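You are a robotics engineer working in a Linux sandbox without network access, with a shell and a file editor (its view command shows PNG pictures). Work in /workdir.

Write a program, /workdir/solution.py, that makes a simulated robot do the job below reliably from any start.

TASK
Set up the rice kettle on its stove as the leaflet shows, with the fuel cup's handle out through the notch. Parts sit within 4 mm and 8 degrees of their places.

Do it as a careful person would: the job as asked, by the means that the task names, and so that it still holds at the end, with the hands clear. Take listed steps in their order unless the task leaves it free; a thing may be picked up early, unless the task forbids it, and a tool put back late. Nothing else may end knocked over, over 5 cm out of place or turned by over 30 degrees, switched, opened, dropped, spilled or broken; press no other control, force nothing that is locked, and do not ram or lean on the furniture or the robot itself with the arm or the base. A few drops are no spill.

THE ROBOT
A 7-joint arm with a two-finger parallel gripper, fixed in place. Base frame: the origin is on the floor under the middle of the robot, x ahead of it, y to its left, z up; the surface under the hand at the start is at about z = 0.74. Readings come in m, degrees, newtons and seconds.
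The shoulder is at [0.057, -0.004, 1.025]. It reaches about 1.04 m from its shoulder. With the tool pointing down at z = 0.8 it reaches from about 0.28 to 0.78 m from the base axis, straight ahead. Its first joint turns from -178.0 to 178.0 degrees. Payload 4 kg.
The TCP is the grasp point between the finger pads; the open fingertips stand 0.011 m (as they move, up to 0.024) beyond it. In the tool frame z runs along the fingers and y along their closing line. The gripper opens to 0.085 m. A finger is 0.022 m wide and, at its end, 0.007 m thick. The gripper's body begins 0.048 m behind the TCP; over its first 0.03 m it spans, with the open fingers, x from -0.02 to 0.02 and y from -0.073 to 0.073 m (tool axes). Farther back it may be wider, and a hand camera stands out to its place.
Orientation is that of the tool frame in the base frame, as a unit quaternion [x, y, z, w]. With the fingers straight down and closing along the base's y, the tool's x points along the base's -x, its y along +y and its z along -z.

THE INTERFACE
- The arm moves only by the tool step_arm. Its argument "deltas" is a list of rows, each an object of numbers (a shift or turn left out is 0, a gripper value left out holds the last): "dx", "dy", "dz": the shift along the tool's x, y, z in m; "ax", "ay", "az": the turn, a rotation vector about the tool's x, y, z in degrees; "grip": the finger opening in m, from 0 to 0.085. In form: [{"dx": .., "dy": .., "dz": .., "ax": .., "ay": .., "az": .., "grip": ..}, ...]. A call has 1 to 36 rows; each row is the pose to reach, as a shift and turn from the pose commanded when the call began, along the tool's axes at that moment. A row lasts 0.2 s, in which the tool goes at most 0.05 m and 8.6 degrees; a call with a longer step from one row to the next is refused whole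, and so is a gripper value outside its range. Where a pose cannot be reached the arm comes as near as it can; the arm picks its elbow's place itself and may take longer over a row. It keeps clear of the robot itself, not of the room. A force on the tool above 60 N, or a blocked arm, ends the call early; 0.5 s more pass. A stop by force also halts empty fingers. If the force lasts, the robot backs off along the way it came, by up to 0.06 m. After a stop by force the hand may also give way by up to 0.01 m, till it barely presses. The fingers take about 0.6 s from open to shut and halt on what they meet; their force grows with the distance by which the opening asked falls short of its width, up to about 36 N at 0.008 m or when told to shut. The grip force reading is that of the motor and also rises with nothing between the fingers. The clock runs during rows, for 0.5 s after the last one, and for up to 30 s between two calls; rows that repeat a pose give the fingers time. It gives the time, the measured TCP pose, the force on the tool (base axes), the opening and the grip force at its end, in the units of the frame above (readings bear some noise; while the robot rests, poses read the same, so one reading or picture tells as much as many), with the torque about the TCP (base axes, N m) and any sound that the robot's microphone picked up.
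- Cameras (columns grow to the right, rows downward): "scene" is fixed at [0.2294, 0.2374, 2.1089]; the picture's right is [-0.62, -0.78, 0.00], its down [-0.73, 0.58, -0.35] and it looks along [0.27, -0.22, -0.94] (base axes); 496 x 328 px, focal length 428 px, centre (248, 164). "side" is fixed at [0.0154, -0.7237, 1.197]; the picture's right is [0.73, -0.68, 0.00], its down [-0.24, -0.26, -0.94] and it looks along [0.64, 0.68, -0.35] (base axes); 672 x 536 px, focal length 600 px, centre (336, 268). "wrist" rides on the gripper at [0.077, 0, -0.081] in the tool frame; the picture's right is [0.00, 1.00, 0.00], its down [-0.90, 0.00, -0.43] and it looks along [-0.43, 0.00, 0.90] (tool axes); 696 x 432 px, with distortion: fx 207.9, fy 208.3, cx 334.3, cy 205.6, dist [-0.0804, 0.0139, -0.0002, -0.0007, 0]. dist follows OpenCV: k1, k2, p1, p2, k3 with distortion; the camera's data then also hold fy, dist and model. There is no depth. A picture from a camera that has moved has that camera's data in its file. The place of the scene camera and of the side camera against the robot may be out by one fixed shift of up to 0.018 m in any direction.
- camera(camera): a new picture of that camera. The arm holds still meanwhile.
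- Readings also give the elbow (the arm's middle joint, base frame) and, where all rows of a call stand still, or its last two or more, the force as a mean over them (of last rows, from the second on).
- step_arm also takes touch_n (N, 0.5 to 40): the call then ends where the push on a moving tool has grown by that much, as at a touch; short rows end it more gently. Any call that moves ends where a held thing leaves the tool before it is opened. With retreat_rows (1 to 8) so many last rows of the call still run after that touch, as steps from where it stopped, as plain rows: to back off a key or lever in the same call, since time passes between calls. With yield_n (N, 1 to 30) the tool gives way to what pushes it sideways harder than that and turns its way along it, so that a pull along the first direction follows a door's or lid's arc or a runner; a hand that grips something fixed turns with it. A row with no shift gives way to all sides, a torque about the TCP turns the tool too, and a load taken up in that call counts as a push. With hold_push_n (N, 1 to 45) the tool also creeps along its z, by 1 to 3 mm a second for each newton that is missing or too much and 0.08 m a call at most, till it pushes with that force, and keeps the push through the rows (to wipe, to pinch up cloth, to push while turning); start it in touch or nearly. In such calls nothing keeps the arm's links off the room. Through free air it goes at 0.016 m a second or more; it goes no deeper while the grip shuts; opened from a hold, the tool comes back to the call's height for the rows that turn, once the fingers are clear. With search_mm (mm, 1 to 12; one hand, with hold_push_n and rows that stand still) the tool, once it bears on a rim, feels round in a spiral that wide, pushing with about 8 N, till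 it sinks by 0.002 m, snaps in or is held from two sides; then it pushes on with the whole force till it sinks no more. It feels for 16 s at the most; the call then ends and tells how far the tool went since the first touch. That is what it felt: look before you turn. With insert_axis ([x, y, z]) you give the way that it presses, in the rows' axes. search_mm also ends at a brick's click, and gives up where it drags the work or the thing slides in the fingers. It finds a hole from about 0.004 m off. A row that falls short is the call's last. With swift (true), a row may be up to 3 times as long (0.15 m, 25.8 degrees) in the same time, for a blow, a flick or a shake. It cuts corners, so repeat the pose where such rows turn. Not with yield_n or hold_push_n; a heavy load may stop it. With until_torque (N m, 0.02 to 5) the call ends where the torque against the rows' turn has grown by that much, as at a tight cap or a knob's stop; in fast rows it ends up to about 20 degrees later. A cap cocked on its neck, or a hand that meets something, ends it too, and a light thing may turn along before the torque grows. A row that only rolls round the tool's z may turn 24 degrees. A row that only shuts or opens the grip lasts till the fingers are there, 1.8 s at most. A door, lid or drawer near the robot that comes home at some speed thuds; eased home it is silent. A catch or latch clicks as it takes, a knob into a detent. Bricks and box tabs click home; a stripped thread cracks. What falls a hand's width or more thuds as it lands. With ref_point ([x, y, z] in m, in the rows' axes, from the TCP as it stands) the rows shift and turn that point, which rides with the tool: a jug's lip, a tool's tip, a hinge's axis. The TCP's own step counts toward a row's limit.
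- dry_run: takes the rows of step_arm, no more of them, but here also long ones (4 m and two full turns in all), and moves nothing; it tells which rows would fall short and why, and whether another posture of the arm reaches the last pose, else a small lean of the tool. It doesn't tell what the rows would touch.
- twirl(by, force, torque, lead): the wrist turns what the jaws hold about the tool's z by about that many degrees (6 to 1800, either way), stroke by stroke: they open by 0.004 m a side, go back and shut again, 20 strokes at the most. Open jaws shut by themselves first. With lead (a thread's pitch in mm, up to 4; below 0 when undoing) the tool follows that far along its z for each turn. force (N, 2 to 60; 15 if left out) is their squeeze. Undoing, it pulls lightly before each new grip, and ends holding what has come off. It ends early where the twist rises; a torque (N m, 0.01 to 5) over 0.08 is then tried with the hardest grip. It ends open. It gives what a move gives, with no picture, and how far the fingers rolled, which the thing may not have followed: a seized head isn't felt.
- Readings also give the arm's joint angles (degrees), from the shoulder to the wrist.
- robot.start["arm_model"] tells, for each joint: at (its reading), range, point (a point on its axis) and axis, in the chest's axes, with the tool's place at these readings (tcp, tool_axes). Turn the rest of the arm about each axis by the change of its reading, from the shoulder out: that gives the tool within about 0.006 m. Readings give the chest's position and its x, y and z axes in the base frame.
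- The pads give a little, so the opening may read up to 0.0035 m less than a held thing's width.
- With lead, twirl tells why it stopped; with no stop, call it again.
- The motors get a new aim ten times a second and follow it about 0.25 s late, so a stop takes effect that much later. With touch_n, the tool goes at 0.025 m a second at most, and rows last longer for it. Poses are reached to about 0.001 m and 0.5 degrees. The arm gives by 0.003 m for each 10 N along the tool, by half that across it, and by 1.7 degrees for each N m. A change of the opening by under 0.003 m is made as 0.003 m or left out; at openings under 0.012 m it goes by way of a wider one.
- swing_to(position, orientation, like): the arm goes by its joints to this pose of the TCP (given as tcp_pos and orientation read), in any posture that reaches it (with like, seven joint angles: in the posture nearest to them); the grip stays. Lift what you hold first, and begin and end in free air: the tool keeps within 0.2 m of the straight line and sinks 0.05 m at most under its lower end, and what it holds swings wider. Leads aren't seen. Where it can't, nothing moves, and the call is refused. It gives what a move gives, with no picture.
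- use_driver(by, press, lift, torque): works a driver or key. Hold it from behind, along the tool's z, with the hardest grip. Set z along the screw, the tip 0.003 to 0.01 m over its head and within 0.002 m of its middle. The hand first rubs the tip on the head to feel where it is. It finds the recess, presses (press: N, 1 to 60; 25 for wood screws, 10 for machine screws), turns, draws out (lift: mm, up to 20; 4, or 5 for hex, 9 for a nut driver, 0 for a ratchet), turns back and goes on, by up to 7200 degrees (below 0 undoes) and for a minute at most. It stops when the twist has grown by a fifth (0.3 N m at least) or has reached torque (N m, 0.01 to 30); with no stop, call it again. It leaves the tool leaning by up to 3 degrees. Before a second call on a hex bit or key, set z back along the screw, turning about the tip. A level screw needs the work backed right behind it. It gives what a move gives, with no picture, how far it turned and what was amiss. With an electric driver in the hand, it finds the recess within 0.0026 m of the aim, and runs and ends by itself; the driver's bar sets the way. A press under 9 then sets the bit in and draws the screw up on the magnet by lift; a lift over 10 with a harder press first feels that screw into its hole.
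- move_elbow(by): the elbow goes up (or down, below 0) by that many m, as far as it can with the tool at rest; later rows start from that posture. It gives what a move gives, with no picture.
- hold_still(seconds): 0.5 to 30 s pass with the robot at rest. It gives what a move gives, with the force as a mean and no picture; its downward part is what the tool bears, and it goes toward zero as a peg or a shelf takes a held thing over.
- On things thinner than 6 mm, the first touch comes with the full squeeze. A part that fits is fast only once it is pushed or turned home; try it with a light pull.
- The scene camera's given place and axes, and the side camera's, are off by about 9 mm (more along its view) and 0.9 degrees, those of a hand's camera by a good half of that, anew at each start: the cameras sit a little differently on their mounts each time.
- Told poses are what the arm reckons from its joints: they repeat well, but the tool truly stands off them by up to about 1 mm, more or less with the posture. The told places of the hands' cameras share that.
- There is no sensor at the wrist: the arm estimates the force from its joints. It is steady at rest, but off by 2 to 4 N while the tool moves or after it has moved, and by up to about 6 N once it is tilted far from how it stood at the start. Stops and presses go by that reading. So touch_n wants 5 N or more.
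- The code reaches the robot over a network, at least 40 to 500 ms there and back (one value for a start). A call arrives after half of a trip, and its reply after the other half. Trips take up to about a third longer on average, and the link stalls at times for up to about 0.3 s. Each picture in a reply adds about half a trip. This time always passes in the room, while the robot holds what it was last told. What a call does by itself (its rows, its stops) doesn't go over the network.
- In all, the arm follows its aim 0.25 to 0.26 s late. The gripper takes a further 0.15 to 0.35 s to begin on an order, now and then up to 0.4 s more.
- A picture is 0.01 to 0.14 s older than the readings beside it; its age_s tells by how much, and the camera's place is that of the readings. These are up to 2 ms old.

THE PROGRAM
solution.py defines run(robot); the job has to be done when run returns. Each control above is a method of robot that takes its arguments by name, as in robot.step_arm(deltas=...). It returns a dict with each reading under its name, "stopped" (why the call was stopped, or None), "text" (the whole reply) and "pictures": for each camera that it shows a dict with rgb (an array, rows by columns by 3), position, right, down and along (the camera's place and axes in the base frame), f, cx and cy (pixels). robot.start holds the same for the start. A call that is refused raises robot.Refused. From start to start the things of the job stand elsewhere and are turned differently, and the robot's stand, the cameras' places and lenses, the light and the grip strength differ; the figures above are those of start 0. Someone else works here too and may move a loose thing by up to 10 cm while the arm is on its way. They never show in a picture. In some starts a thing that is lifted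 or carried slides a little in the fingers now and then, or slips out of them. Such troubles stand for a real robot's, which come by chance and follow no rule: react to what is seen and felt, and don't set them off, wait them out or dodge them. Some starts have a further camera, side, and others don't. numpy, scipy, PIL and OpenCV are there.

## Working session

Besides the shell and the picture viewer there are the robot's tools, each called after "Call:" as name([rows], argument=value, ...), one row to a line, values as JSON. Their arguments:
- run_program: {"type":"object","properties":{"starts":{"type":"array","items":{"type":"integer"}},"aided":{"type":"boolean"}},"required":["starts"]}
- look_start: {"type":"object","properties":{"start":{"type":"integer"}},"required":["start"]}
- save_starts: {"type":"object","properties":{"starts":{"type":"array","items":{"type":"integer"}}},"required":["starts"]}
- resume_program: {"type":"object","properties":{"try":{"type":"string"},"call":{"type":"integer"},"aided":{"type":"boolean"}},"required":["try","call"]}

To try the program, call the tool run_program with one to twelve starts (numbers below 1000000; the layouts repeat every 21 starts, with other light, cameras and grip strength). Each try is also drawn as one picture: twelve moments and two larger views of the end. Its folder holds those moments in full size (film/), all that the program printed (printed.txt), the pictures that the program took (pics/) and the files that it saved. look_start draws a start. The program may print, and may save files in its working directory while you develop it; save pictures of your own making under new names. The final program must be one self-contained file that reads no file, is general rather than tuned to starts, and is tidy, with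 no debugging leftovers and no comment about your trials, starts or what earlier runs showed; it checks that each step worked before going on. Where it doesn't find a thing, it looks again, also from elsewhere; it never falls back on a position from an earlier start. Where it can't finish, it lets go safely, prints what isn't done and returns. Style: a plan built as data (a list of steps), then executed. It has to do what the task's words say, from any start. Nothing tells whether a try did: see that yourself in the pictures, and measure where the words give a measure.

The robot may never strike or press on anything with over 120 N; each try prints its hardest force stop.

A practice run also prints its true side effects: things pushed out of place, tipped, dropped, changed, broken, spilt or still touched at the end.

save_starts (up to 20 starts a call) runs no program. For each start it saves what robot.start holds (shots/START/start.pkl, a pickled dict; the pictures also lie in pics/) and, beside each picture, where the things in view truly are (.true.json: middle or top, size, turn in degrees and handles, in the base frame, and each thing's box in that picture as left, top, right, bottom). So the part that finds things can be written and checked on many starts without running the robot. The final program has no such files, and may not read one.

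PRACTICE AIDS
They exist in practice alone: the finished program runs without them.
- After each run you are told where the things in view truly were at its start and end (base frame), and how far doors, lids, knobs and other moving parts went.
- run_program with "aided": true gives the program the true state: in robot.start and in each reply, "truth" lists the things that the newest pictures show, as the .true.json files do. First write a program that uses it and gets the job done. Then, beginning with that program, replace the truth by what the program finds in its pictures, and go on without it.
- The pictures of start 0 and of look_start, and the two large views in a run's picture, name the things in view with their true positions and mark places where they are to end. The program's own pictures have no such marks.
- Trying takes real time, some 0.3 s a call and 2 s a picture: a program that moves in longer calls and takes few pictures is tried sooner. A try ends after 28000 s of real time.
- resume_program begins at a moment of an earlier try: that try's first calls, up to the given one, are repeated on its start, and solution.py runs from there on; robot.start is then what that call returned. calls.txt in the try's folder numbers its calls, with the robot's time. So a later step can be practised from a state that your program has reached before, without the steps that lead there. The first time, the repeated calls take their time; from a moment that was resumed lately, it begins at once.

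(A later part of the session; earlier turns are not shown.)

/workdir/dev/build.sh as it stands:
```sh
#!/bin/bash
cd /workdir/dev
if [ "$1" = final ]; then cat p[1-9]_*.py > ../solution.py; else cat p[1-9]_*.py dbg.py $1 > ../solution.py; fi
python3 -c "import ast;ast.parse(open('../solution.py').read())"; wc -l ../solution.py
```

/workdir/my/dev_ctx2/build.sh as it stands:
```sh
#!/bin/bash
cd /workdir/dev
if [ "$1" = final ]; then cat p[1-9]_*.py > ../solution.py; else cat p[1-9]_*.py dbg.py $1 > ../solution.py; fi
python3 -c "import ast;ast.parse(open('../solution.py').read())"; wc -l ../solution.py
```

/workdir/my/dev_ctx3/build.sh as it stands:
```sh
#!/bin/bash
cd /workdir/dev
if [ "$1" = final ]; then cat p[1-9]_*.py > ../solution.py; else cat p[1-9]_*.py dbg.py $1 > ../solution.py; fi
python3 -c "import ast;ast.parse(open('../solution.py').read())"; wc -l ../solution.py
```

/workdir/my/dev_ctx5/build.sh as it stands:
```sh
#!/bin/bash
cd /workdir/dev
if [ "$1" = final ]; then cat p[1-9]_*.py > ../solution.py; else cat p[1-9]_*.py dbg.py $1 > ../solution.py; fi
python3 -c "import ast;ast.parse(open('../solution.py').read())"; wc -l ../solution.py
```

Call:
run_program(starts=[4210,4211,4212,4213,4214,4215,4216,4217], aided=true)

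```text
start 4210: the program ran to its end; ended at 288 s after 138 calls; force stops 0; side effects: none; picture: runs/059_start4210/film.png
truly, at the start (base frame, m): round stove slab middle [0.539, -0.018, 0.749], turned -111.0 degrees; clay stove middle [0.503, 0.179, 0.78], turned 113.0 degrees; iron fuel cup middle [0.552, 0.373, 0.753], turned 116.0 degrees; blue fuel block middle [0.698, -0.462, 0.755], turned -167.0 degrees; iron stove ring middle [0.751, 0.064, 0.749], turned -176.0 degrees; flanged rice kettle middle [0.544, -0.215, 0.776], turned 84.0 degrees; steamer insert middle [0.611, -0.348, 0.755], turned 92.0 degrees; wooden kettle lid middle [0.789, -0.302, 0.761], turned 33.0 degrees
truly, at the end (base frame, m): round stove slab middle [0.539, -0.018, 0.749], turned -111.0 degrees; clay stove middle [0.538, -0.017, 0.792], turned -91.0 degrees; iron fuel cup middle [0.503, -0.017, 0.773], turned -90.0 degrees; blue fuel block middle [0.698, -0.462, 0.755], turned -167.0 degrees; iron stove ring middle [0.751, 0.064, 0.749], turned -176.0 degrees; flanged rice kettle middle [0.544, -0.215, 0.776], turned 84.0 degrees; steamer insert middle [0.611, -0.348, 0.755], turned 92.0 degrees; wooden kettle lid middle [0.789, -0.302, 0.761], turned 33.0 degrees
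drop fuel cup 0.069
Setback: the fuel cup slipped out of the fingers.
The rice kettle is set up.

start 4211: the program ran to its end; ended at 333 s after 139 calls; force stops 0; side effects: none; picture: runs/059_start4211/film.png
truly, at the start (base frame, m): round stove slab middle [0.517, -0.038, 0.749], turned 91.0 degrees; clay stove middle [0.342, 0.029, 0.78], turned 27.0 degrees; iron fuel cup middle [0.737, 0.211, 0.753], turned 150.0 degrees; blue fuel block middle [0.78, -0.325, 0.755], turned -105.0 degrees; iron stove ring middle [0.742, 0.062, 0.749], turned -96.0 degrees; flanged rice kettle middle [0.471, -0.258, 0.776], turned 65.0 degrees; steamer insert middle [0.585, -0.469, 0.755], turned -45.0 degrees; wooden kettle lid middle [0.737, -0.222, 0.761], turned -98.0 degrees
truly, at the end (base frame, m): round stove slab middle [0.517, -0.038, 0.749], turned 91.0 degrees; clay stove middle [0.517, -0.039, 0.792], turned -87.0 degrees; iron fuel cup middle [0.482, -0.04, 0.773], turned -86.0 degrees; blue fuel block middle [0.78, -0.325, 0.755], turned -105.0 degrees; iron stove ring middle [0.742, 0.062, 0.749], turned -96.0 degrees; flanged rice kettle middle [0.471, -0.258, 0.776], turned 65.0 degrees; steamer insert middle [0.585, -0.469, 0.755], turned -45.0 degrees; wooden kettle lid middle [0.737, -0.222, 0.761], turned -98.0 degrees
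Setback: the fuel cup slipped out of the fingers.
drop fuel cup 0.054
Setback: the fuel cup slipped out of the fingers.
The rice kettle is set up.

start 4212: the program ran to its end; ended at 360 s after 168 calls; force stops 0; side effects: none; picture: runs/059_start4212/film.png
truly, at the start (base frame, m): round stove slab middle [0.633, 0.166, 0.749], turned 10.0 degrees; clay stove middle [0.54, 0.362, 0.78], turned 103.0 degrees; iron fuel cup middle [0.435, 0.586, 0.753], turned 175.0 degrees; blue fuel block middle [0.426, -0.216, 0.755], turned 107.0 degrees; iron stove ring middle [0.715, 0.441, 0.749], turned 119.0 degrees; flanged rice kettle middle [0.572, -0.036, 0.776], turned 128.0 degrees; steamer insert middle [0.649, -0.246, 0.755], turned -19.0 degrees; wooden kettle lid middle [0.758, -0.043, 0.761], turned -121.0 degrees
truly, at the end (base frame, m): round stove slab middle [0.633, 0.166, 0.749], turned 10.0 degrees; clay stove middle [0.633, 0.165, 0.792], turned -87.0 degrees; iron fuel cup middle [0.597, 0.163, 0.773], turned -87.0 degrees; blue fuel block middle [0.426, -0.216, 0.755], turned 107.0 degrees; iron stove ring middle [0.715, 0.441, 0.749], turned 119.0 degrees; flanged rice kettle middle [0.572, -0.036, 0.776], turned 128.0 degrees; steamer insert middle [0.649, -0.246, 0.755], turned -19.0 degrees; wooden kettle lid middle [0.758, -0.043, 0.761], turned -121.0 degrees; leaflet middle [0.949, 0.147, 0.873], turned -88.0 degrees
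Setback: the fuel cup slipped out of the fingers.
drop fuel cup 0.02
Setback: the fuel cup slipped out of the fingers.
Setback: the fingers did not close on the fuel cup.
The rice kettle is set up.

start 4213: the program ran to its end; ended at 465 s after 199 calls; force stops 0; side effects: none; picture: runs/059_start4213/film.png
truly, at the start (base frame, m): round stove slab middle [0.517, -0.029, 0.749], turned 79.0 degrees; clay stove middle [0.544, 0.185, 0.78], turned -59.0 degrees; iron fuel cup middle [0.602, 0.341, 0.753], turned 61.0 degrees; blue fuel block middle [0.517, -0.339, 0.755], turned 174.0 degrees; iron stove ring middle [0.724, 0.088, 0.749], turned -177.0 degrees; flanged rice kettle middle [0.505, -0.234, 0.776], turned 175.0 degrees; steamer insert middle [0.7, -0.335, 0.755], turned 62.0 degrees; wooden kettle lid middle [0.701, -0.115, 0.761], turned 96.0 degrees
truly, at the end (base frame, m): round stove slab middle [0.517, -0.029, 0.749], turned 79.0 degrees; clay stove middle [0.517, -0.03, 0.792], turned -91.0 degrees; iron fuel cup middle [0.481, -0.03, 0.773], turned -90.0 degrees; blue fuel block middle [0.517, -0.339, 0.755], turned 174.0 degrees; iron stove ring middle [0.724, 0.088, 0.749], turned -177.0 degrees; flanged rice kettle middle [0.505, -0.234, 0.776], turned 175.0 degrees; steamer insert middle [0.7, -0.335, 0.755], turned 62.0 degrees; wooden kettle lid middle [0.701, -0.115, 0.761], turned 96.0 degrees
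drop fuel cup 0.082
Setback: the fuel cup slipped out of the fingers.
The rice kettle is set up.

start 4214: the program ran to its end; ended at 291 s after 135 calls; force stops 0; side effects: none; picture: runs/059_start4214/film.png
truly, at the start (base frame, m): round stove slab middle [0.681, 0.068, 0.749], turned 1.0 degrees; clay stove middle [0.452, 0.102, 0.78], turned 87.0 degrees; iron fuel cup middle [0.643, 0.434, 0.753], turned 94.0 degrees; blue fuel block middle [0.539, -0.338, 0.755], turned 110.0 degrees; iron stove ring middle [0.629, 0.269, 0.749], turned -110.0 degrees; flanged rice kettle middle [0.562, -0.184, 0.776], turned 105.0 degrees; steamer insert middle [0.713, -0.349, 0.755], turned -179.0 degrees; wooden kettle lid middle [0.708, -0.168, 0.761], turned -5.0 degrees
truly, at the end (base frame, m): round stove slab middle [0.681, 0.068, 0.749], turned 1.0 degrees; clay stove middle [0.68, 0.067, 0.792], turned -91.0 degrees; iron fuel cup middle [0.645, 0.068, 0.773], turned -90.0 degrees; blue fuel block middle [0.539, -0.338, 0.755], turned 110.0 degrees; iron stove ring middle [0.629, 0.269, 0.749], turned -110.0 degrees; flanged rice kettle middle [0.562, -0.184, 0.776], turned 105.0 degrees; steamer insert middle [0.713, -0.349, 0.755], turned -179.0 degrees; wooden kettle lid middle [0.708, -0.168, 0.761], turned -5.0 degrees; leaflet middle [0.956, 0.073, 0.873], turned -91.0 degrees
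drop fuel cup 0.022
Setback: the fuel cup slipped out of the fingers.
The rice kettle is set up.

start 4215: the program ran to its end; ended at 445 s after 164 calls; force stops 0; side effects: none; picture: runs/059_start4215/film.png
truly, at the start (base frame, m): round stove slab middle [0.565, 0.158, 0.749], turned 179.0 degrees; clay stove middle [0.436, 0.342, 0.78], turned 18.0 degrees; iron fuel cup middle [0.398, 0.508, 0.753], turned -162.0 degrees; blue fuel block middle [0.544, 0.003, 0.755], turned -116.0 degrees; iron stove ring middle [0.734, 0.406, 0.749], turned 94.0 degrees; flanged rice kettle middle [0.405, 0.031, 0.776], turned -86.0 degrees; steamer insert middle [0.518, -0.208, 0.755], turned 169.0 degrees; wooden kettle lid middle [0.712, -0.098, 0.761], turned 59.0 degrees
truly, at the end (base frame, m): round stove slab middle [0.565, 0.158, 0.749], turned 179.0 degrees; clay stove middle [0.566, 0.158, 0.792], turned -91.0 degrees; iron fuel cup middle [0.53, 0.159, 0.773], turned -91.0 degrees; blue fuel block middle [0.544, 0.003, 0.755], turned -116.0 degrees; iron stove ring middle [0.734, 0.406, 0.749], turned 94.0 degrees; flanged rice kettle middle [0.405, 0.031, 0.776], turned -86.0 degrees; steamer insert middle [0.518, -0.208, 0.755], turned 169.0 degrees; wooden kettle lid middle [0.712, -0.098, 0.761], turned 59.0 degrees
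drop fuel cup 0.07
Setback: the fuel cup slipped out of the fingers.
Setback: the fingers did not close on the fuel cup.
The rice kettle is set up.

start 4216: the program ran to its end; ended at 229 s after 113 calls; force stops 0; side effects: none; picture: runs/059_start4216/film.png
truly, at the start (base frame, m): round stove slab middle [0.53, -0.035, 0.749], turned -90.0 degrees; clay stove middle [0.75, 0.009, 0.78], turned 2.0 degrees; iron fuel cup middle [0.607, 0.285, 0.753], turned -64.0 degrees; blue fuel block middle [0.507, -0.393, 0.755], turned -180.0 degrees; iron stove ring middle [0.55, 0.144, 0.749], turned -174.0 degrees; flanged rice kettle middle [0.496, -0.25, 0.776], turned 81.0 degrees; steamer insert middle [0.697, -0.431, 0.755], turned 85.0 degrees; wooden kettle lid middle [0.698, -0.235, 0.761], turned 44.0 degrees
truly, at the end (base frame, m): round stove slab middle [0.53, -0.035, 0.749], turned -90.0 degrees; clay stove middle [0.529, -0.034, 0.792], turned -93.0 degrees; iron fuel cup middle [0.494, -0.031, 0.773], turned -94.0 degrees; blue fuel block middle [0.507, -0.393, 0.755], turned -180.0 degrees; iron stove ring middle [0.55, 0.151, 0.749], turned -173.0 degrees; flanged rice kettle middle [0.496, -0.25, 0.776], turned 81.0 degrees; steamer insert middle [0.697, -0.431, 0.755], turned 85.0 degrees; wooden kettle lid middle [0.698, -0.235, 0.761], turned 44.0 degrees
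drop fuel cup 0.109
Setback: the fuel cup slipped out of the fingers.
The rice kettle is set up.

start 4217: the program ran to its end; ended at 208 s after 104 calls; force stops 0; side effects: none; picture: runs/059_start4217/film.png
truly, at the start (base frame, m): round stove slab middle [0.502, 0.103, 0.749], turned 179.0 degrees; clay stove middle [0.455, 0.282, 0.78], turned -73.0 degrees; iron fuel cup middle [0.615, 0.277, 0.753], turned 29.0 degrees; blue fuel block middle [0.785, -0.045, 0.755], turned 102.0 degrees; iron stove ring middle [0.731, 0.102, 0.749], turned -32.0 degrees; flanged rice kettle middle [0.458, -0.122, 0.776], turned -9.0 degrees; steamer insert middle [0.667, -0.228, 0.755], turned -69.0 degrees; wooden kettle lid middle [0.625, -0.077, 0.761], turned 33.0 degrees
truly, at the end (base frame, m): round stove slab middle [0.502, 0.103, 0.749], turned 179.0 degrees; clay stove middle [0.503, 0.103, 0.792], turned -89.0 degrees; iron fuel cup middle [0.467, 0.103, 0.773], turned -89.0 degrees; blue fuel block middle [0.785, -0.045, 0.755], turned 102.0 degrees; iron stove ring middle [0.731, 0.102, 0.749], turned -32.0 degrees; flanged rice kettle middle [0.458, -0.122, 0.776], turned -9.0 degrees; steamer insert middle [0.667, -0.228, 0.755], turned -69.0 degrees; wooden kettle lid middle [0.625, -0.077, 0.761], turned 33.0 degrees
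drop fuel cup 0.076
Setback: the fuel cup slipped out of the fingers.
The rice kettle is set up.
```

```bash
cd /workdir; for s in 4210 4211 4212 4213 4214 4215 4216 4217; do echo "== $s"; grep -E 'DROP|SETBACK|trace fuel' runs/059_start$s/trace.txt | cut -c1-170; done; mkdir -p my/dev_ctx8 && cp dev/p*.py my/dev_ctx8/ && cd dev && ./build.sh final && md5sum ../solution.py && cp ../solution.py ../my/final_ctx8a.py && grep -n -E 'DROP|dbg|pickle|open\(' ../solution.py; awk 'length>120{print FILENAME": "FNR}' ../solution.py; python3 -m pyflakes ../solution.py 2>&1 | head
```

```text
== 4210
 75   164s DROP fuel cup [0.5353 0.0341 0.8568 y178.9 t0.0] 0.069
 76   170s SETBACK seat the fuel cup slipped out of the fingers
 90   197s trace fuel cup [0.5890 0.0701 0.7421 y-163.7 t6.1] mid [0.5898 0.0713 0.7555] [([0.557, 0.062, 0.758], 5)] q0.66 s0.66
== 4211
 55   116s SETBACK set_down the fuel cup slipped out of the fingers
 61   126s trace fuel cup [0.6777 0.1801 0.7400 y55.3 t0.0] mid [0.6777 0.1801 0.7535] [([0.697, 0.209, 0.754], 0)] q0.33 s0.78
 75   159s DROP fuel cup [0.5473 0.0028 0.8578 y-177.1 t0.9] 0.054
 76   164s SETBACK seat the fuel cup slipped out of the fingers
 88   208s trace fuel cup [0.5095 -0.0280 0.7750 y130.9 t47.3] mid [ 0.5159 -0.0356  0.7841] [([0.499, -0.017, 0.81], 46)] q0.46 s0.68
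108   274s trace fuel cup [0.5093 0.2417 0.7400 y119.2 t0.0] mid [0.5093 0.2417 0.7535] [([0.492, 0.272, 0.754], 0)] q0.78 s0.78
== 4212
 72   150s SETBACK seat the fuel cup slipped out of the fingers
 84   175s trace fuel cup [0.4714 0.4189 0.7400 y109.9 t0.0] mid [0.4714 0.4189 0.7535] [([0.46, 0.452, 0.754], 0)] q0.67 s0.80
 97   200s DROP fuel cup [0.6259 0.1758 0.8568 y-177.4 t0.0] 0.02
 98   206s SETBACK seat the fuel cup slipped out of the fingers
104   213s trace fuel cup [0.6170 0.1833 0.7769 y153.7 t51.9] mid [0.6255 0.177  0.7852] [([0.604, 0.184, 0.812], 50)] q0.47 s0.65
124   279s trace fuel cup [0.4936 0.3633 0.7400 y144.4 t0.0] mid [0.4936 0.3633 0.7535] [([0.466, 0.383, 0.754], 0)] q0.74 s0.80
138   306s SETBACK pick the fingers did not close on the fuel cup
== 4213
103   208s DROP fuel cup [0.5248 0.0314 0.8566 y179.7 t0.1] 0.082
104   214s SETBACK seat the fuel cup slipped out of the fingers
128   267s trace fuel cup [0.5894 0.2031 0.7609 y16.4 t174.5] mid [0.5881 0.2035 0.7475] [([0.566, 0.229, 0.752], 177)] q0.62 s0.74
148   333s trace fuel cup [0.5912 0.1990 0.7638 y-63.0 t89.9] mid [0.5851 0.2111 0.7639] [([0.586, 0.211, 0.799], 90)] q0.52 s0.67
168   406s trace fuel cup [0.5907 0.1984 0.7400 y178.1 t0.0] mid [0.5907 0.1984 0.7535] [([0.556, 0.2, 0.753], 0)] q0.74 s0.78
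== 4214
 76   170s DROP fuel cup [0.6762 0.0789 0.8567 y177.9 t0.0] 0.022
 77   176s SETBACK seat the fuel cup slipped out of the fingers
 85   186s trace fuel cup [0.6573 0.0659 0.7641 y174.4 t15.5] mid [0.6538 0.065  0.7771] [([0.621, 0.069, 0.771], 18)] q0.43 s0.49
104   232s trace fuel cup [0.4792 0.2157 0.7400 y179.5 t0.0] mid [0.4792 0.2157 0.7535] [([0.444, 0.216, 0.754], 0)] q0.77 s0.78
== 4215
 57   120s DROP fuel cup [0.5388 0.2141 0.8569 y178.4 t0.1] 0.07
 58   126s SETBACK seat the fuel cup slipped out of the fingers
 70   171s trace fuel cup [0.4525 0.3738 0.7626 y-179.8 t170.1] mid [0.4535 0.3716 0.7493] [([0.43, 0.344, 0.752], 177)] q0.60 s0.71
 95   277s trace fuel cup [0.5049 0.4048 0.7637 y12.8 t88.3] mid [0.5102 0.3924 0.7641] [([0.541, 0.404, 0.758], 90)] q0.53 s0.61
115   344s trace fuel cup [0.4939 0.4198 0.7400 y8.9 t0.0] mid [0.4939 0.4198 0.7535] [([0.528, 0.424, 0.754], 0)] q0.29 s0.77
130   377s SETBACK pick the fingers did not close on the fuel cup
== 4216
 55   110s DROP fuel cup [0.5602 0.0607 0.8569 y178.1 t0.1] 0.109
 56   115s SETBACK seat the fuel cup slipped out of the fingers
 63   123s trace fuel cup [0.5611 0.0656 0.7400 y161.9 t0.0] mid [0.5611 0.0656 0.7535] [([0.527, 0.075, 0.754], 0)] q0.17 s0.69
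== 4217
 58   117s DROP fuel cup [0.5339 0.1715 0.8569 y-178.6 t0.2] 0.076
 59   122s SETBACK seat the fuel cup slipped out of the fingers
 73   151s trace fuel cup [0.4612 0.2781 0.7400 y155.5 t0.0] mid [0.4612 0.2781 0.7535] [([0.429, 0.293, 0.754], 0)] q0.72 s0.77
1714 ../solution.py
28b2847c5894ad387dc052a80a87a462  ../solution.py
1094:BACKDROP = [Box((-0.3, -0.4 * z), (-0.22, 0.22), (0, z + 0.04)) for z in np.arange(0, 0.25, 0.04)]
1095:BACKDROP += [Box((-0.3, -0.07), (-0.8, 0.8), (0, 0.22))]
1164:        return min(box.distance(local).min() for box in BACKDROP)
python3.13: No module named pyflakes
```

Call:
run_program(starts=[5011,5012,5013,5014,5015,5016,5017,5018,5019,5020,5021,5022])

```text
start 5011: the program ran to its end; ended at 493 s after 267 calls; force stops 0; side effects: none; picture: runs/060_start5011/film.png
truly, at the start (base frame, m): round stove slab middle [0.517, -0.029, 0.749], turned 79.0 degrees; clay stove middle [0.544, 0.185, 0.78], turned -59.0 degrees; iron fuel cup middle [0.602, 0.341, 0.753], turned 61.0 degrees; blue fuel block middle [0.517, -0.339, 0.755], turned 174.0 degrees; iron stove ring middle [0.724, 0.088, 0.749], turned -177.0 degrees; flanged rice kettle middle [0.505, -0.234, 0.776], turned 175.0 degrees; steamer insert middle [0.7, -0.335, 0.755], turned 62.0 degrees; wooden kettle lid middle [0.701, -0.115, 0.761], turned 96.0 degrees
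truly, at the end (base frame, m): round stove slab middle [0.517, -0.029, 0.749], turned 79.0 degrees; clay stove middle [0.517, -0.029, 0.792], turned -89.0 degrees; iron fuel cup middle [0.482, -0.029, 0.773], turned -89.0 degrees; blue fuel block middle [0.517, -0.028, 0.783], turned -159.0 degrees; iron stove ring middle [0.517, -0.028, 0.833], turned 169.0 degrees; flanged rice kettle middle [0.517, -0.03, 0.848], turned -166.0 degrees; steamer insert middle [0.517, -0.03, 0.861], turned 86.0 degrees; wooden kettle lid middle [0.518, -0.029, 0.899], turned 91.0 degrees
Setback: the fingers did not close on the fuel cup.
Setback: the steamer slipped out of the fingers.
Setback: the steamer slipped out of the fingers.
The rice kettle is set up.

start 5012: the program ran to its end; ended at 419 s after 232 calls; force stops 0; side effects: none; picture: runs/060_start5012/film.png
truly, at the start (base frame, m): round stove slab middle [0.681, 0.068, 0.749], turned 1.0 degrees; clay stove middle [0.452, 0.102, 0.78], turned 87.0 degrees; iron fuel cup middle [0.643, 0.434, 0.753], turned 94.0 degrees; blue fuel block middle [0.539, -0.338, 0.755], turned 110.0 degrees; iron stove ring middle [0.629, 0.269, 0.749], turned -110.0 degrees; flanged rice kettle middle [0.562, -0.184, 0.776], turned 105.0 degrees; steamer insert middle [0.713, -0.349, 0.755], turned -179.0 degrees; wooden kettle lid middle [0.708, -0.168, 0.761], turned -5.0 degrees
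truly, at the end (base frame, m): round stove slab middle [0.681, 0.068, 0.749], turned 1.0 degrees; clay stove middle [0.681, 0.067, 0.792], turned -92.0 degrees; iron fuel cup middle [0.645, 0.069, 0.773], turned -93.0 degrees; blue fuel block middle [0.682, 0.068, 0.783], turned 153.0 degrees; iron stove ring middle [0.68, 0.067, 0.833], turned -130.0 degrees; flanged rice kettle middle [0.681, 0.067, 0.848], turned 132.0 degrees; steamer insert middle [0.681, 0.068, 0.861], turned -136.0 degrees; wooden kettle lid middle [0.681, 0.068, 0.899], turned 87.0 degrees; leaflet middle [0.956, 0.073, 0.873], turned -91.0 degrees
The rice kettle is set up.

start 5013: the program ran to its end; ended at 421 s after 215 calls; force stops 0; side effects: none; picture: runs/060_start5013/film.png
truly, at the start (base frame, m): round stove slab middle [0.565, 0.158, 0.749], turned 179.0 degrees; clay stove middle [0.436, 0.342, 0.78], turned 18.0 degrees; iron fuel cup middle [0.398, 0.508, 0.753], turned -162.0 degrees; blue fuel block middle [0.544, 0.003, 0.755], turned -116.0 degrees; iron stove ring middle [0.734, 0.406, 0.749], turned 94.0 degrees; flanged rice kettle middle [0.405, 0.031, 0.776], turned -86.0 degrees; steamer insert middle [0.518, -0.208, 0.755], turned 169.0 degrees; wooden kettle lid middle [0.712, -0.098, 0.761], turned 59.0 degrees
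truly, at the end (base frame, m): round stove slab middle [0.565, 0.158, 0.749], turned 179.0 degrees; clay stove middle [0.565, 0.158, 0.792], turned -92.0 degrees; iron fuel cup middle [0.531, 0.16, 0.773], turned -92.0 degrees; blue fuel block middle [0.566, 0.159, 0.783], turned -104.0 degrees; iron stove ring middle [0.565, 0.158, 0.833], turned 76.0 degrees; flanged rice kettle middle [0.566, 0.158, 0.848], turned -74.0 degrees; steamer insert middle [0.566, 0.159, 0.861], turned -148.0 degrees; wooden kettle lid middle [0.565, 0.159, 0.899], turned 88.0 degrees
The rice kettle is set up.

start 5014: the program ran to its end; ended at 532 s after 246 calls; force stops 0; side effects: none; picture: runs/060_start5014/film.png
truly, at the start (base frame, m): round stove slab middle [0.53, -0.035, 0.749], turned -90.0 degrees; clay stove middle [0.75, 0.009, 0.78], turned 2.0 degrees; iron fuel cup middle [0.607, 0.285, 0.753], turned -64.0 degrees; blue fuel block middle [0.507, -0.393, 0.755], turned -180.0 degrees; iron stove ring middle [0.55, 0.144, 0.749], turned -174.0 degrees; flanged rice kettle middle [0.496, -0.25, 0.776], turned 81.0 degrees; steamer insert middle [0.697, -0.431, 0.755], turned 85.0 degrees; wooden kettle lid middle [0.698, -0.235, 0.761], turned 44.0 degrees
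truly, at the end (base frame, m): round stove slab middle [0.53, -0.035, 0.749], turned -90.0 degrees; clay stove middle [0.53, -0.035, 0.792], turned -93.0 degrees; iron fuel cup middle [0.496, -0.033, 0.773], turned -92.0 degrees; blue fuel block middle [0.531, -0.034, 0.783], turned -135.0 degrees; iron stove ring middle [0.529, -0.035, 0.833], turned 159.0 degrees; flanged rice kettle middle [0.53, -0.034, 0.848], turned 105.0 degrees; steamer insert middle [0.53, -0.034, 0.861], turned 114.0 degrees; wooden kettle lid middle [0.53, -0.034, 0.899], turned 87.0 degrees
Setback: the fuel block slipped out of the fingers.
Setback: the lid slipped out of the fingers.
The rice kettle is set up.

start 5015: the program ran to its end; ended at 385 s after 212 calls; force stops 0; side effects: none; picture: runs/060_start5015/film.png
truly, at the start (base frame, m): round stove slab middle [0.502, 0.103, 0.749], turned 179.0 degrees; clay stove middle [0.455, 0.282, 0.78], turned -73.0 degrees; iron fuel cup middle [0.615, 0.277, 0.753], turned 29.0 degrees; blue fuel block middle [0.785, -0.045, 0.755], turned 102.0 degrees; iron stove ring middle [0.731, 0.102, 0.749], turned -32.0 degrees; flanged rice kettle middle [0.458, -0.121, 0.776], turned -9.0 degrees; steamer insert middle [0.667, -0.227, 0.755], turned -69.0 degrees; wooden kettle lid middle [0.625, -0.077, 0.761], turned 33.0 degrees
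truly, at the end (base frame, m): round stove slab middle [0.502, 0.103, 0.749], turned 179.0 degrees; clay stove middle [0.503, 0.103, 0.792], turned -90.0 degrees; iron fuel cup middle [0.468, 0.103, 0.773], turned -89.0 degrees; blue fuel block middle [0.503, 0.103, 0.783], turned 116.0 degrees; iron stove ring middle [0.503, 0.104, 0.833], turned -16.0 degrees; flanged rice kettle middle [0.503, 0.104, 0.848], turned 18.0 degrees; steamer insert middle [0.504, 0.105, 0.861], turned -40.0 degrees; wooden kettle lid middle [0.503, 0.104, 0.899], turned 89.0 degrees
The rice kettle is set up.

start 5016: the program ran to its end; ended at 497 s after 273 calls; force stops 0; side effects: none; picture: runs/060_start5016/film.png
truly, at the start (base frame, m): round stove slab middle [0.433, -0.185, 0.749], turned 124.0 degrees; clay stove middle [0.633, 0.124, 0.78], turned 85.0 degrees; iron fuel cup middle [0.517, -0.031, 0.753], turned 84.0 degrees; blue fuel block middle [0.585, -0.268, 0.755], turned -69.0 degrees; iron stove ring middle [0.566, 0.313, 0.749], turned 11.0 degrees; flanged rice kettle middle [0.762, -0.015, 0.776], turned 87.0 degrees; steamer insert middle [0.823, -0.4, 0.755], turned -168.0 degrees; wooden kettle lid middle [0.729, -0.279, 0.761], turned 175.0 degrees
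truly, at the end (base frame, m): round stove slab middle [0.433, -0.185, 0.749], turned 124.0 degrees; clay stove middle [0.433, -0.185, 0.792], turned -91.0 degrees; iron fuel cup middle [0.399, -0.184, 0.773], turned -89.0 degrees; blue fuel block middle [0.435, -0.183, 0.783], turned -68.0 degrees; iron stove ring middle [0.433, -0.185, 0.833], turned -42.0 degrees; flanged rice kettle middle [0.433, -0.184, 0.848], turned 59.0 degrees; steamer insert middle [0.433, -0.184, 0.861], turned -154.0 degrees; wooden kettle lid middle [0.433, -0.185, 0.899], turned 90.0 degrees
Setback: the steamer slipped out of the fingers.
The rice kettle is set up.

start 5017: the program ran to its end; ended at 494 s after 271 calls; force stops 0; side effects: none; picture: runs/060_start5017/film.png
truly, at the start (base frame, m): round stove slab middle [0.708, -0.106, 0.749], turned -4.0 degrees; clay stove middle [0.47, -0.01, 0.78], turned 129.0 degrees; iron fuel cup middle [0.549, 0.175, 0.753], turned -170.0 degrees; blue fuel block middle [0.741, -0.479, 0.755], turned -72.0 degrees; iron stove ring middle [0.734, 0.149, 0.749], turned -120.0 degrees; flanged rice kettle middle [0.507, -0.213, 0.776], turned 87.0 degrees; steamer insert middle [0.541, -0.457, 0.755], turned -83.0 degrees; wooden kettle lid middle [0.708, -0.302, 0.761], turned -134.0 degrees
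truly, at the end (base frame, m): round stove slab middle [0.708, -0.106, 0.749], turned -4.0 degrees; clay stove middle [0.708, -0.106, 0.792], turned -86.0 degrees; iron fuel cup middle [0.672, -0.108, 0.773], turned -85.0 degrees; blue fuel block middle [0.708, -0.107, 0.783], turned -48.0 degrees; iron stove ring middle [0.708, -0.105, 0.833], turned -137.0 degrees; flanged rice kettle middle [0.707, -0.107, 0.848], turned 105.0 degrees; steamer insert middle [0.707, -0.106, 0.861], turned -54.0 degrees; wooden kettle lid middle [0.707, -0.106, 0.899], turned -86.0 degrees; leaflet middle [0.994, -0.128, 0.873], turned -86.0 degrees
Setback: the fuel block or a part near it has been moved.
Setback: the fuel block slipped out of the fingers.
The rice kettle is set up.

start 5018: the program ran to its end; ended at 419 s after 213 calls; force stops 0; side effects: none; picture: runs/060_start5018/film.png
truly, at the start (base frame, m): round stove slab middle [0.453, 0.151, 0.749], turned 174.0 degrees; clay stove middle [0.5, 0.327, 0.78], turned -93.0 degrees; iron fuel cup middle [0.561, 0.495, 0.753], turned 27.0 degrees; blue fuel block middle [0.62, -0.179, 0.755], turned -151.0 degrees; iron stove ring middle [0.69, 0.281, 0.749], turned 35.0 degrees; flanged rice kettle middle [0.482, -0.067, 0.776], turned -20.0 degrees; steamer insert middle [0.754, -0.275, 0.755], turned 172.0 degrees; wooden kettle lid middle [0.697, 0.065, 0.761], turned -33.0 degrees
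truly, at the end (base frame, m): round stove slab middle [0.453, 0.151, 0.749], turned 174.0 degrees; clay stove middle [0.453, 0.151, 0.792], turned -90.0 degrees; iron fuel cup middle [0.418, 0.151, 0.773], turned -88.0 degrees; blue fuel block middle [0.453, 0.152, 0.783], turned -105.0 degrees; iron stove ring middle [0.453, 0.152, 0.833], turned 38.0 degrees; flanged rice kettle middle [0.453, 0.152, 0.848], turned 10.0 degrees; steamer insert middle [0.454, 0.152, 0.861], turned -142.0 degrees; wooden kettle lid middle [0.453, 0.151, 0.899], turned -89.0 degrees
The rice kettle is set up.

start 5019: the program ran to its end; ended at 452 s after 232 calls; force stops 0; side effects: none; picture: runs/060_start5019/film.png
truly, at the start (base frame, m): round stove slab middle [0.535, 0.011, 0.749], turned -85.0 degrees; clay stove middle [0.555, 0.176, 0.78], turned -87.0 degrees; iron fuel cup middle [0.618, 0.315, 0.753], turned 109.0 degrees; blue fuel block middle [0.52, -0.262, 0.755], turned -5.0 degrees; iron stove ring middle [0.723, 0.17, 0.749], turned -60.0 degrees; flanged rice kettle middle [0.484, -0.162, 0.776], turned -173.0 degrees; steamer insert middle [0.754, -0.395, 0.755], turned 27.0 degrees; wooden kettle lid middle [0.673, -0.199, 0.761], turned 142.0 degrees
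truly, at the end (base frame, m): round stove slab middle [0.535, 0.011, 0.749], turned -85.0 degrees; clay stove middle [0.535, 0.012, 0.792], turned -91.0 degrees; iron fuel cup middle [0.499, 0.013, 0.773], turned -92.0 degrees; iron stove ring middle [0.535, 0.011, 0.833], turned -69.0 degrees; flanged rice kettle middle [0.534, 0.011, 0.848], turned -158.0 degrees; steamer insert middle [0.534, 0.012, 0.861], turned 56.0 degrees; wooden kettle lid middle [0.534, 0.012, 0.899], turned 89.0 degrees
The rice kettle is set up.

start 5020: the program ran to its end; ended at 490 s after 235 calls; force stops 0; side effects: none; picture: runs/060_start5020/film.png
truly, at the start (base frame, m): round stove slab middle [0.577, 0.066, 0.749], turned 3.0 degrees; clay stove middle [0.491, 0.268, 0.78], turned -72.0 degrees; iron fuel cup middle [0.518, 0.436, 0.753], turned 39.0 degrees; blue fuel block middle [0.431, -0.203, 0.755], turned 128.0 degrees; iron stove ring middle [0.734, 0.243, 0.749], turned -96.0 degrees; flanged rice kettle middle [0.545, -0.128, 0.776], turned -17.0 degrees; steamer insert middle [0.714, -0.358, 0.755], turned 58.0 degrees; wooden kettle lid middle [0.749, -0.099, 0.761], turned 176.0 degrees
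truly, at the end (base frame, m): round stove slab middle [0.577, 0.066, 0.749], turned 3.0 degrees; clay stove middle [0.578, 0.066, 0.792], turned -95.0 degrees; iron fuel cup middle [0.543, 0.069, 0.773], turned -94.0 degrees; blue fuel block middle [0.579, 0.067, 0.783], turned 169.0 degrees; iron stove ring middle [0.579, 0.066, 0.833], turned -116.0 degrees; flanged rice kettle middle [0.578, 0.067, 0.848], turned 7.0 degrees; steamer insert middle [0.578, 0.067, 0.861], turned 98.0 degrees; wooden kettle lid middle [0.578, 0.067, 0.899], turned -94.0 degrees
Setback: the fuel cup or a part near it has been moved.
The rice kettle is set up.

start 5021: the program ran to its end; ended at 454 s after 258 calls; force stops 0; side effects: none; picture: runs/060_start5021/film.png
truly, at the start (base frame, m): round stove slab middle [0.584, 0.029, 0.749], turned -74.0 degrees; clay stove middle [0.373, 0.266, 0.78], turned -12.0 degrees; iron fuel cup middle [0.669, 0.48, 0.753], turned 174.0 degrees; blue fuel block middle [0.722, -0.112, 0.755], turned -67.0 degrees; iron stove ring middle [0.699, 0.267, 0.749], turned 39.0 degrees; flanged rice kettle middle [0.457, -0.17, 0.776], turned 108.0 degrees; steamer insert middle [0.707, -0.288, 0.755], turned 157.0 degrees; wooden kettle lid middle [0.76, 0.084, 0.761], turned -178.0 degrees
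truly, at the end (base frame, m): round stove slab middle [0.584, 0.029, 0.749], turned -74.0 degrees; clay stove middle [0.584, 0.029, 0.792], turned -91.0 degrees; iron fuel cup middle [0.55, 0.03, 0.773], turned -93.0 degrees; blue fuel block middle [0.585, 0.028, 0.783], turned -53.0 degrees; iron stove ring middle [0.584, 0.029, 0.833], turned 2.0 degrees; flanged rice kettle middle [0.585, 0.029, 0.848], turned 140.0 degrees; steamer insert middle [0.585, 0.029, 0.861], turned -174.0 degrees; wooden kettle lid middle [0.584, 0.029, 0.899], turned 89.0 degrees
Setback: the ring slipped out of the fingers.
The rice kettle is set up.

start 5022: the program ran to its end; ended at 355 s after 199 calls; force stops 0; side effects: none; picture: runs/060_start5022/film.png
truly, at the start (base frame, m): round stove slab middle [0.44, 0.129, 0.749], turned 118.0 degrees; clay stove middle [0.669, 0.151, 0.78], turned -150.0 degrees; iron fuel cup middle [0.566, 0.377, 0.753], turned -96.0 degrees; blue fuel block middle [0.602, -0.415, 0.755], turned 74.0 degrees; iron stove ring middle [0.731, 0.333, 0.749], turned 73.0 degrees; flanged rice kettle middle [0.496, -0.11, 0.776], turned -91.0 degrees; steamer insert middle [0.683, -0.261, 0.755], turned -95.0 degrees; wooden kettle lid middle [0.738, -0.061, 0.761], turned -47.0 degrees
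truly, at the end (base frame, m): round stove slab middle [0.44, 0.129, 0.749], turned 118.0 degrees; clay stove middle [0.44, 0.13, 0.792], turned -86.0 degrees; iron fuel cup middle [0.405, 0.127, 0.773], turned -86.0 degrees; blue fuel block middle [0.439, 0.131, 0.783], turned 123.0 degrees; iron stove ring middle [0.441, 0.129, 0.833], turned 61.0 degrees; flanged rice kettle middle [0.44, 0.13, 0.848], turned -59.0 degrees; steamer insert middle [0.439, 0.131, 0.861], turned -46.0 degrees; wooden kettle lid middle [0.439, 0.13, 0.899], turned -86.0 degrees
The rice kettle is set up.
```

View /workdir/runs/060_start5019/film.png

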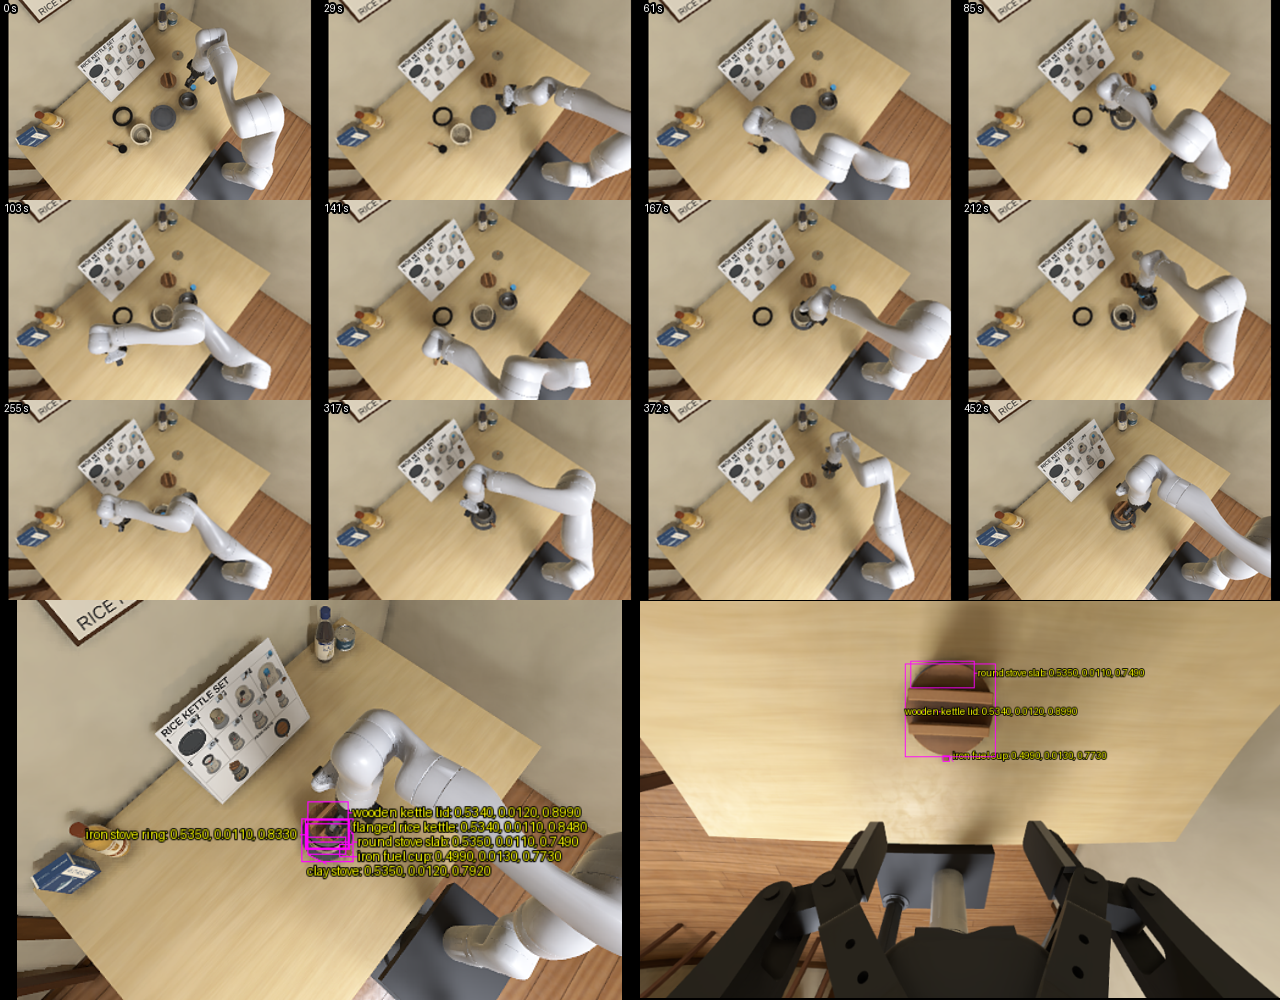

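```bash
cd /workdir/runs/060_start5019; ls; ls pics | grep wrist.png | tr '\n' ' '; echo; grep -n camera calls.txt | awk '{print $1,$2,$3}' | tr '\n' ';' | cut -c1-1500
```

```text
calls.txt
film
film.png
pics
printed.txt
solution.py
000_wrist.png 002_wrist.png 005_wrist.png 007_wrist.png 010_wrist.png 013_wrist.png 015_wrist.png 019_wrist.png 023_wrist.png 026_wrist.png 028_wrist.png 035_wrist.png 037_wrist.png 041_wrist.png 051_wrist.png 054_wrist.png 058_wrist.png 063_wrist.png 069_wrist.png 082_wrist.png 087_wrist.png 093_wrist.png 095_wrist.png 099_wrist.png 108_wrist.png 111_wrist.png 113_wrist.png 118_wrist.png 123_wrist.png 126_wrist.png 129_wrist.png 138_wrist.png 140_wrist.png 144_wrist.png 147_wrist.png 153_wrist.png 155_wrist.png 158_wrist.png 167_wrist.png 169_wrist.png 172_wrist.png 175_wrist.png 181_wrist.png 183_wrist.png 186_wrist.png 195_wrist.png 197_wrist.png 199_wrist.png 203_wrist.png 208_wrist.png 217_wrist.png 220_wrist.png 226_wrist.png 228_wrist.png 231_wrist.png 240_wrist.png 242_wrist.png 244_wrist.png 247_wrist.png 253_wrist.png 255_wrist.png 258_wrist.png 267_wrist.png 269_wrist.png 
2:2 4.0 s;4:4 7.3 s;6:6 10.6 s;8:8 14.1 s;10:10 21.1 s;12:12 25.4 s;15:15 31.2 s;18:18 37.3 s;20:20 54.4 s;22:22 59.1 s;27:27 67.6 s;29:29 69.7 s;32:32 74.3 s;40:40 89.0 s;42:42 91.3 s;45:45 97.2 s;49:49 106.5 s;54:54 114.9 s;64:64 143.8 s;68:68 152.8 s;73:73 160.6 s;75:75 164.7 s;78:78 169.1 s;86:86 186.2 s;88:88 188.5 s;90:90 193.6 s;94:94 200.4 s;99:99 208.6 s;101:101 212.3 s;104:104 217.3 s;112:112 232.7 s;114:114 235.0 s;117:117 241.7 s;120:120 246.7 s;125:125 255.0 s;127:127 257.6 s;130:130 262.4 s;138:138 276.9 s;140:140 279.2 s;142:142 284.4 s;145:145 291.7 s;150:150 299.7 s;152:152 302.5 s;155:155 307.1 s;163:163 323.8 s;165:165 326.0 s;167:167 332.8 s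;170:170 337.1 s;175:175 344.7 s;183:183 361.8 s;186:186 366.5 s;191:191 374.6 s;193:193 378.3 s;196:196 382.9 s;204:204 399.0 s;206:206 401.3 s;208:208 407.4 s;211:211 411.9 s;216:216 420.5 s;218:218 424.0 s;221:221 428.6 s;229:229 444.7 s;231:231 447.0 s;
```

```bash
cd /workdir/runs/060_start5019; python3 - <<'E'
import cv2,numpy as np
ims=[cv2.resize(cv2.imread(f'pics/{n}_wrist.png')[40:330,190:480],None,fx=1.3,fy=1.3) for n in ('140','167','169')]
cv2.imwrite('/workdir/my/o.png',np.hstack(ims))
E
cd /workdir; md5sum solution.py my/final_ctx8a.py runs/060_start5019/solution.py; grep -n -i -E 'start [0-9]|trial|debug|truth|aided|TODO' solution.py; grep -n 'print(' solution.py
python3 - <<'E'
import ast,re
s=open('/workdir/solution.py').read(); t=ast.parse(s)
names=[n.name for n in ast.walk(t) if isinstance(n,(ast.FunctionDef,ast.ClassDef))]+[x.id for n in t.body if isinstance(n,ast.Assign) for tg in n.targets for x in ast.walk(tg) if isinstance(x,ast.Name)]+[a.asname or a.name for n in t.body if isinstance(n,(ast.Import,ast.ImportFrom)) for a in n.names]
print('unused:',[n for n in set(names) if len(re.findall(r'\b'+n+r'\b',s))<2 and not n.startswith('__')])
E
```

```text
28b2847c5894ad387dc052a80a87a462  solution.py
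28b2847c5894ad387dc052a80a87a462  my/final_ctx8a.py
28b2847c5894ad387dc052a80a87a462  runs/060_start5019/solution.py
1687:                print(f"Setback: {setback}.")
1712:        print("Not finished. Not in place:", ", ".join(undone) or "none known, but the last check failed")
1714:        print("The rice kettle is set up.")
unused: ['run']
```

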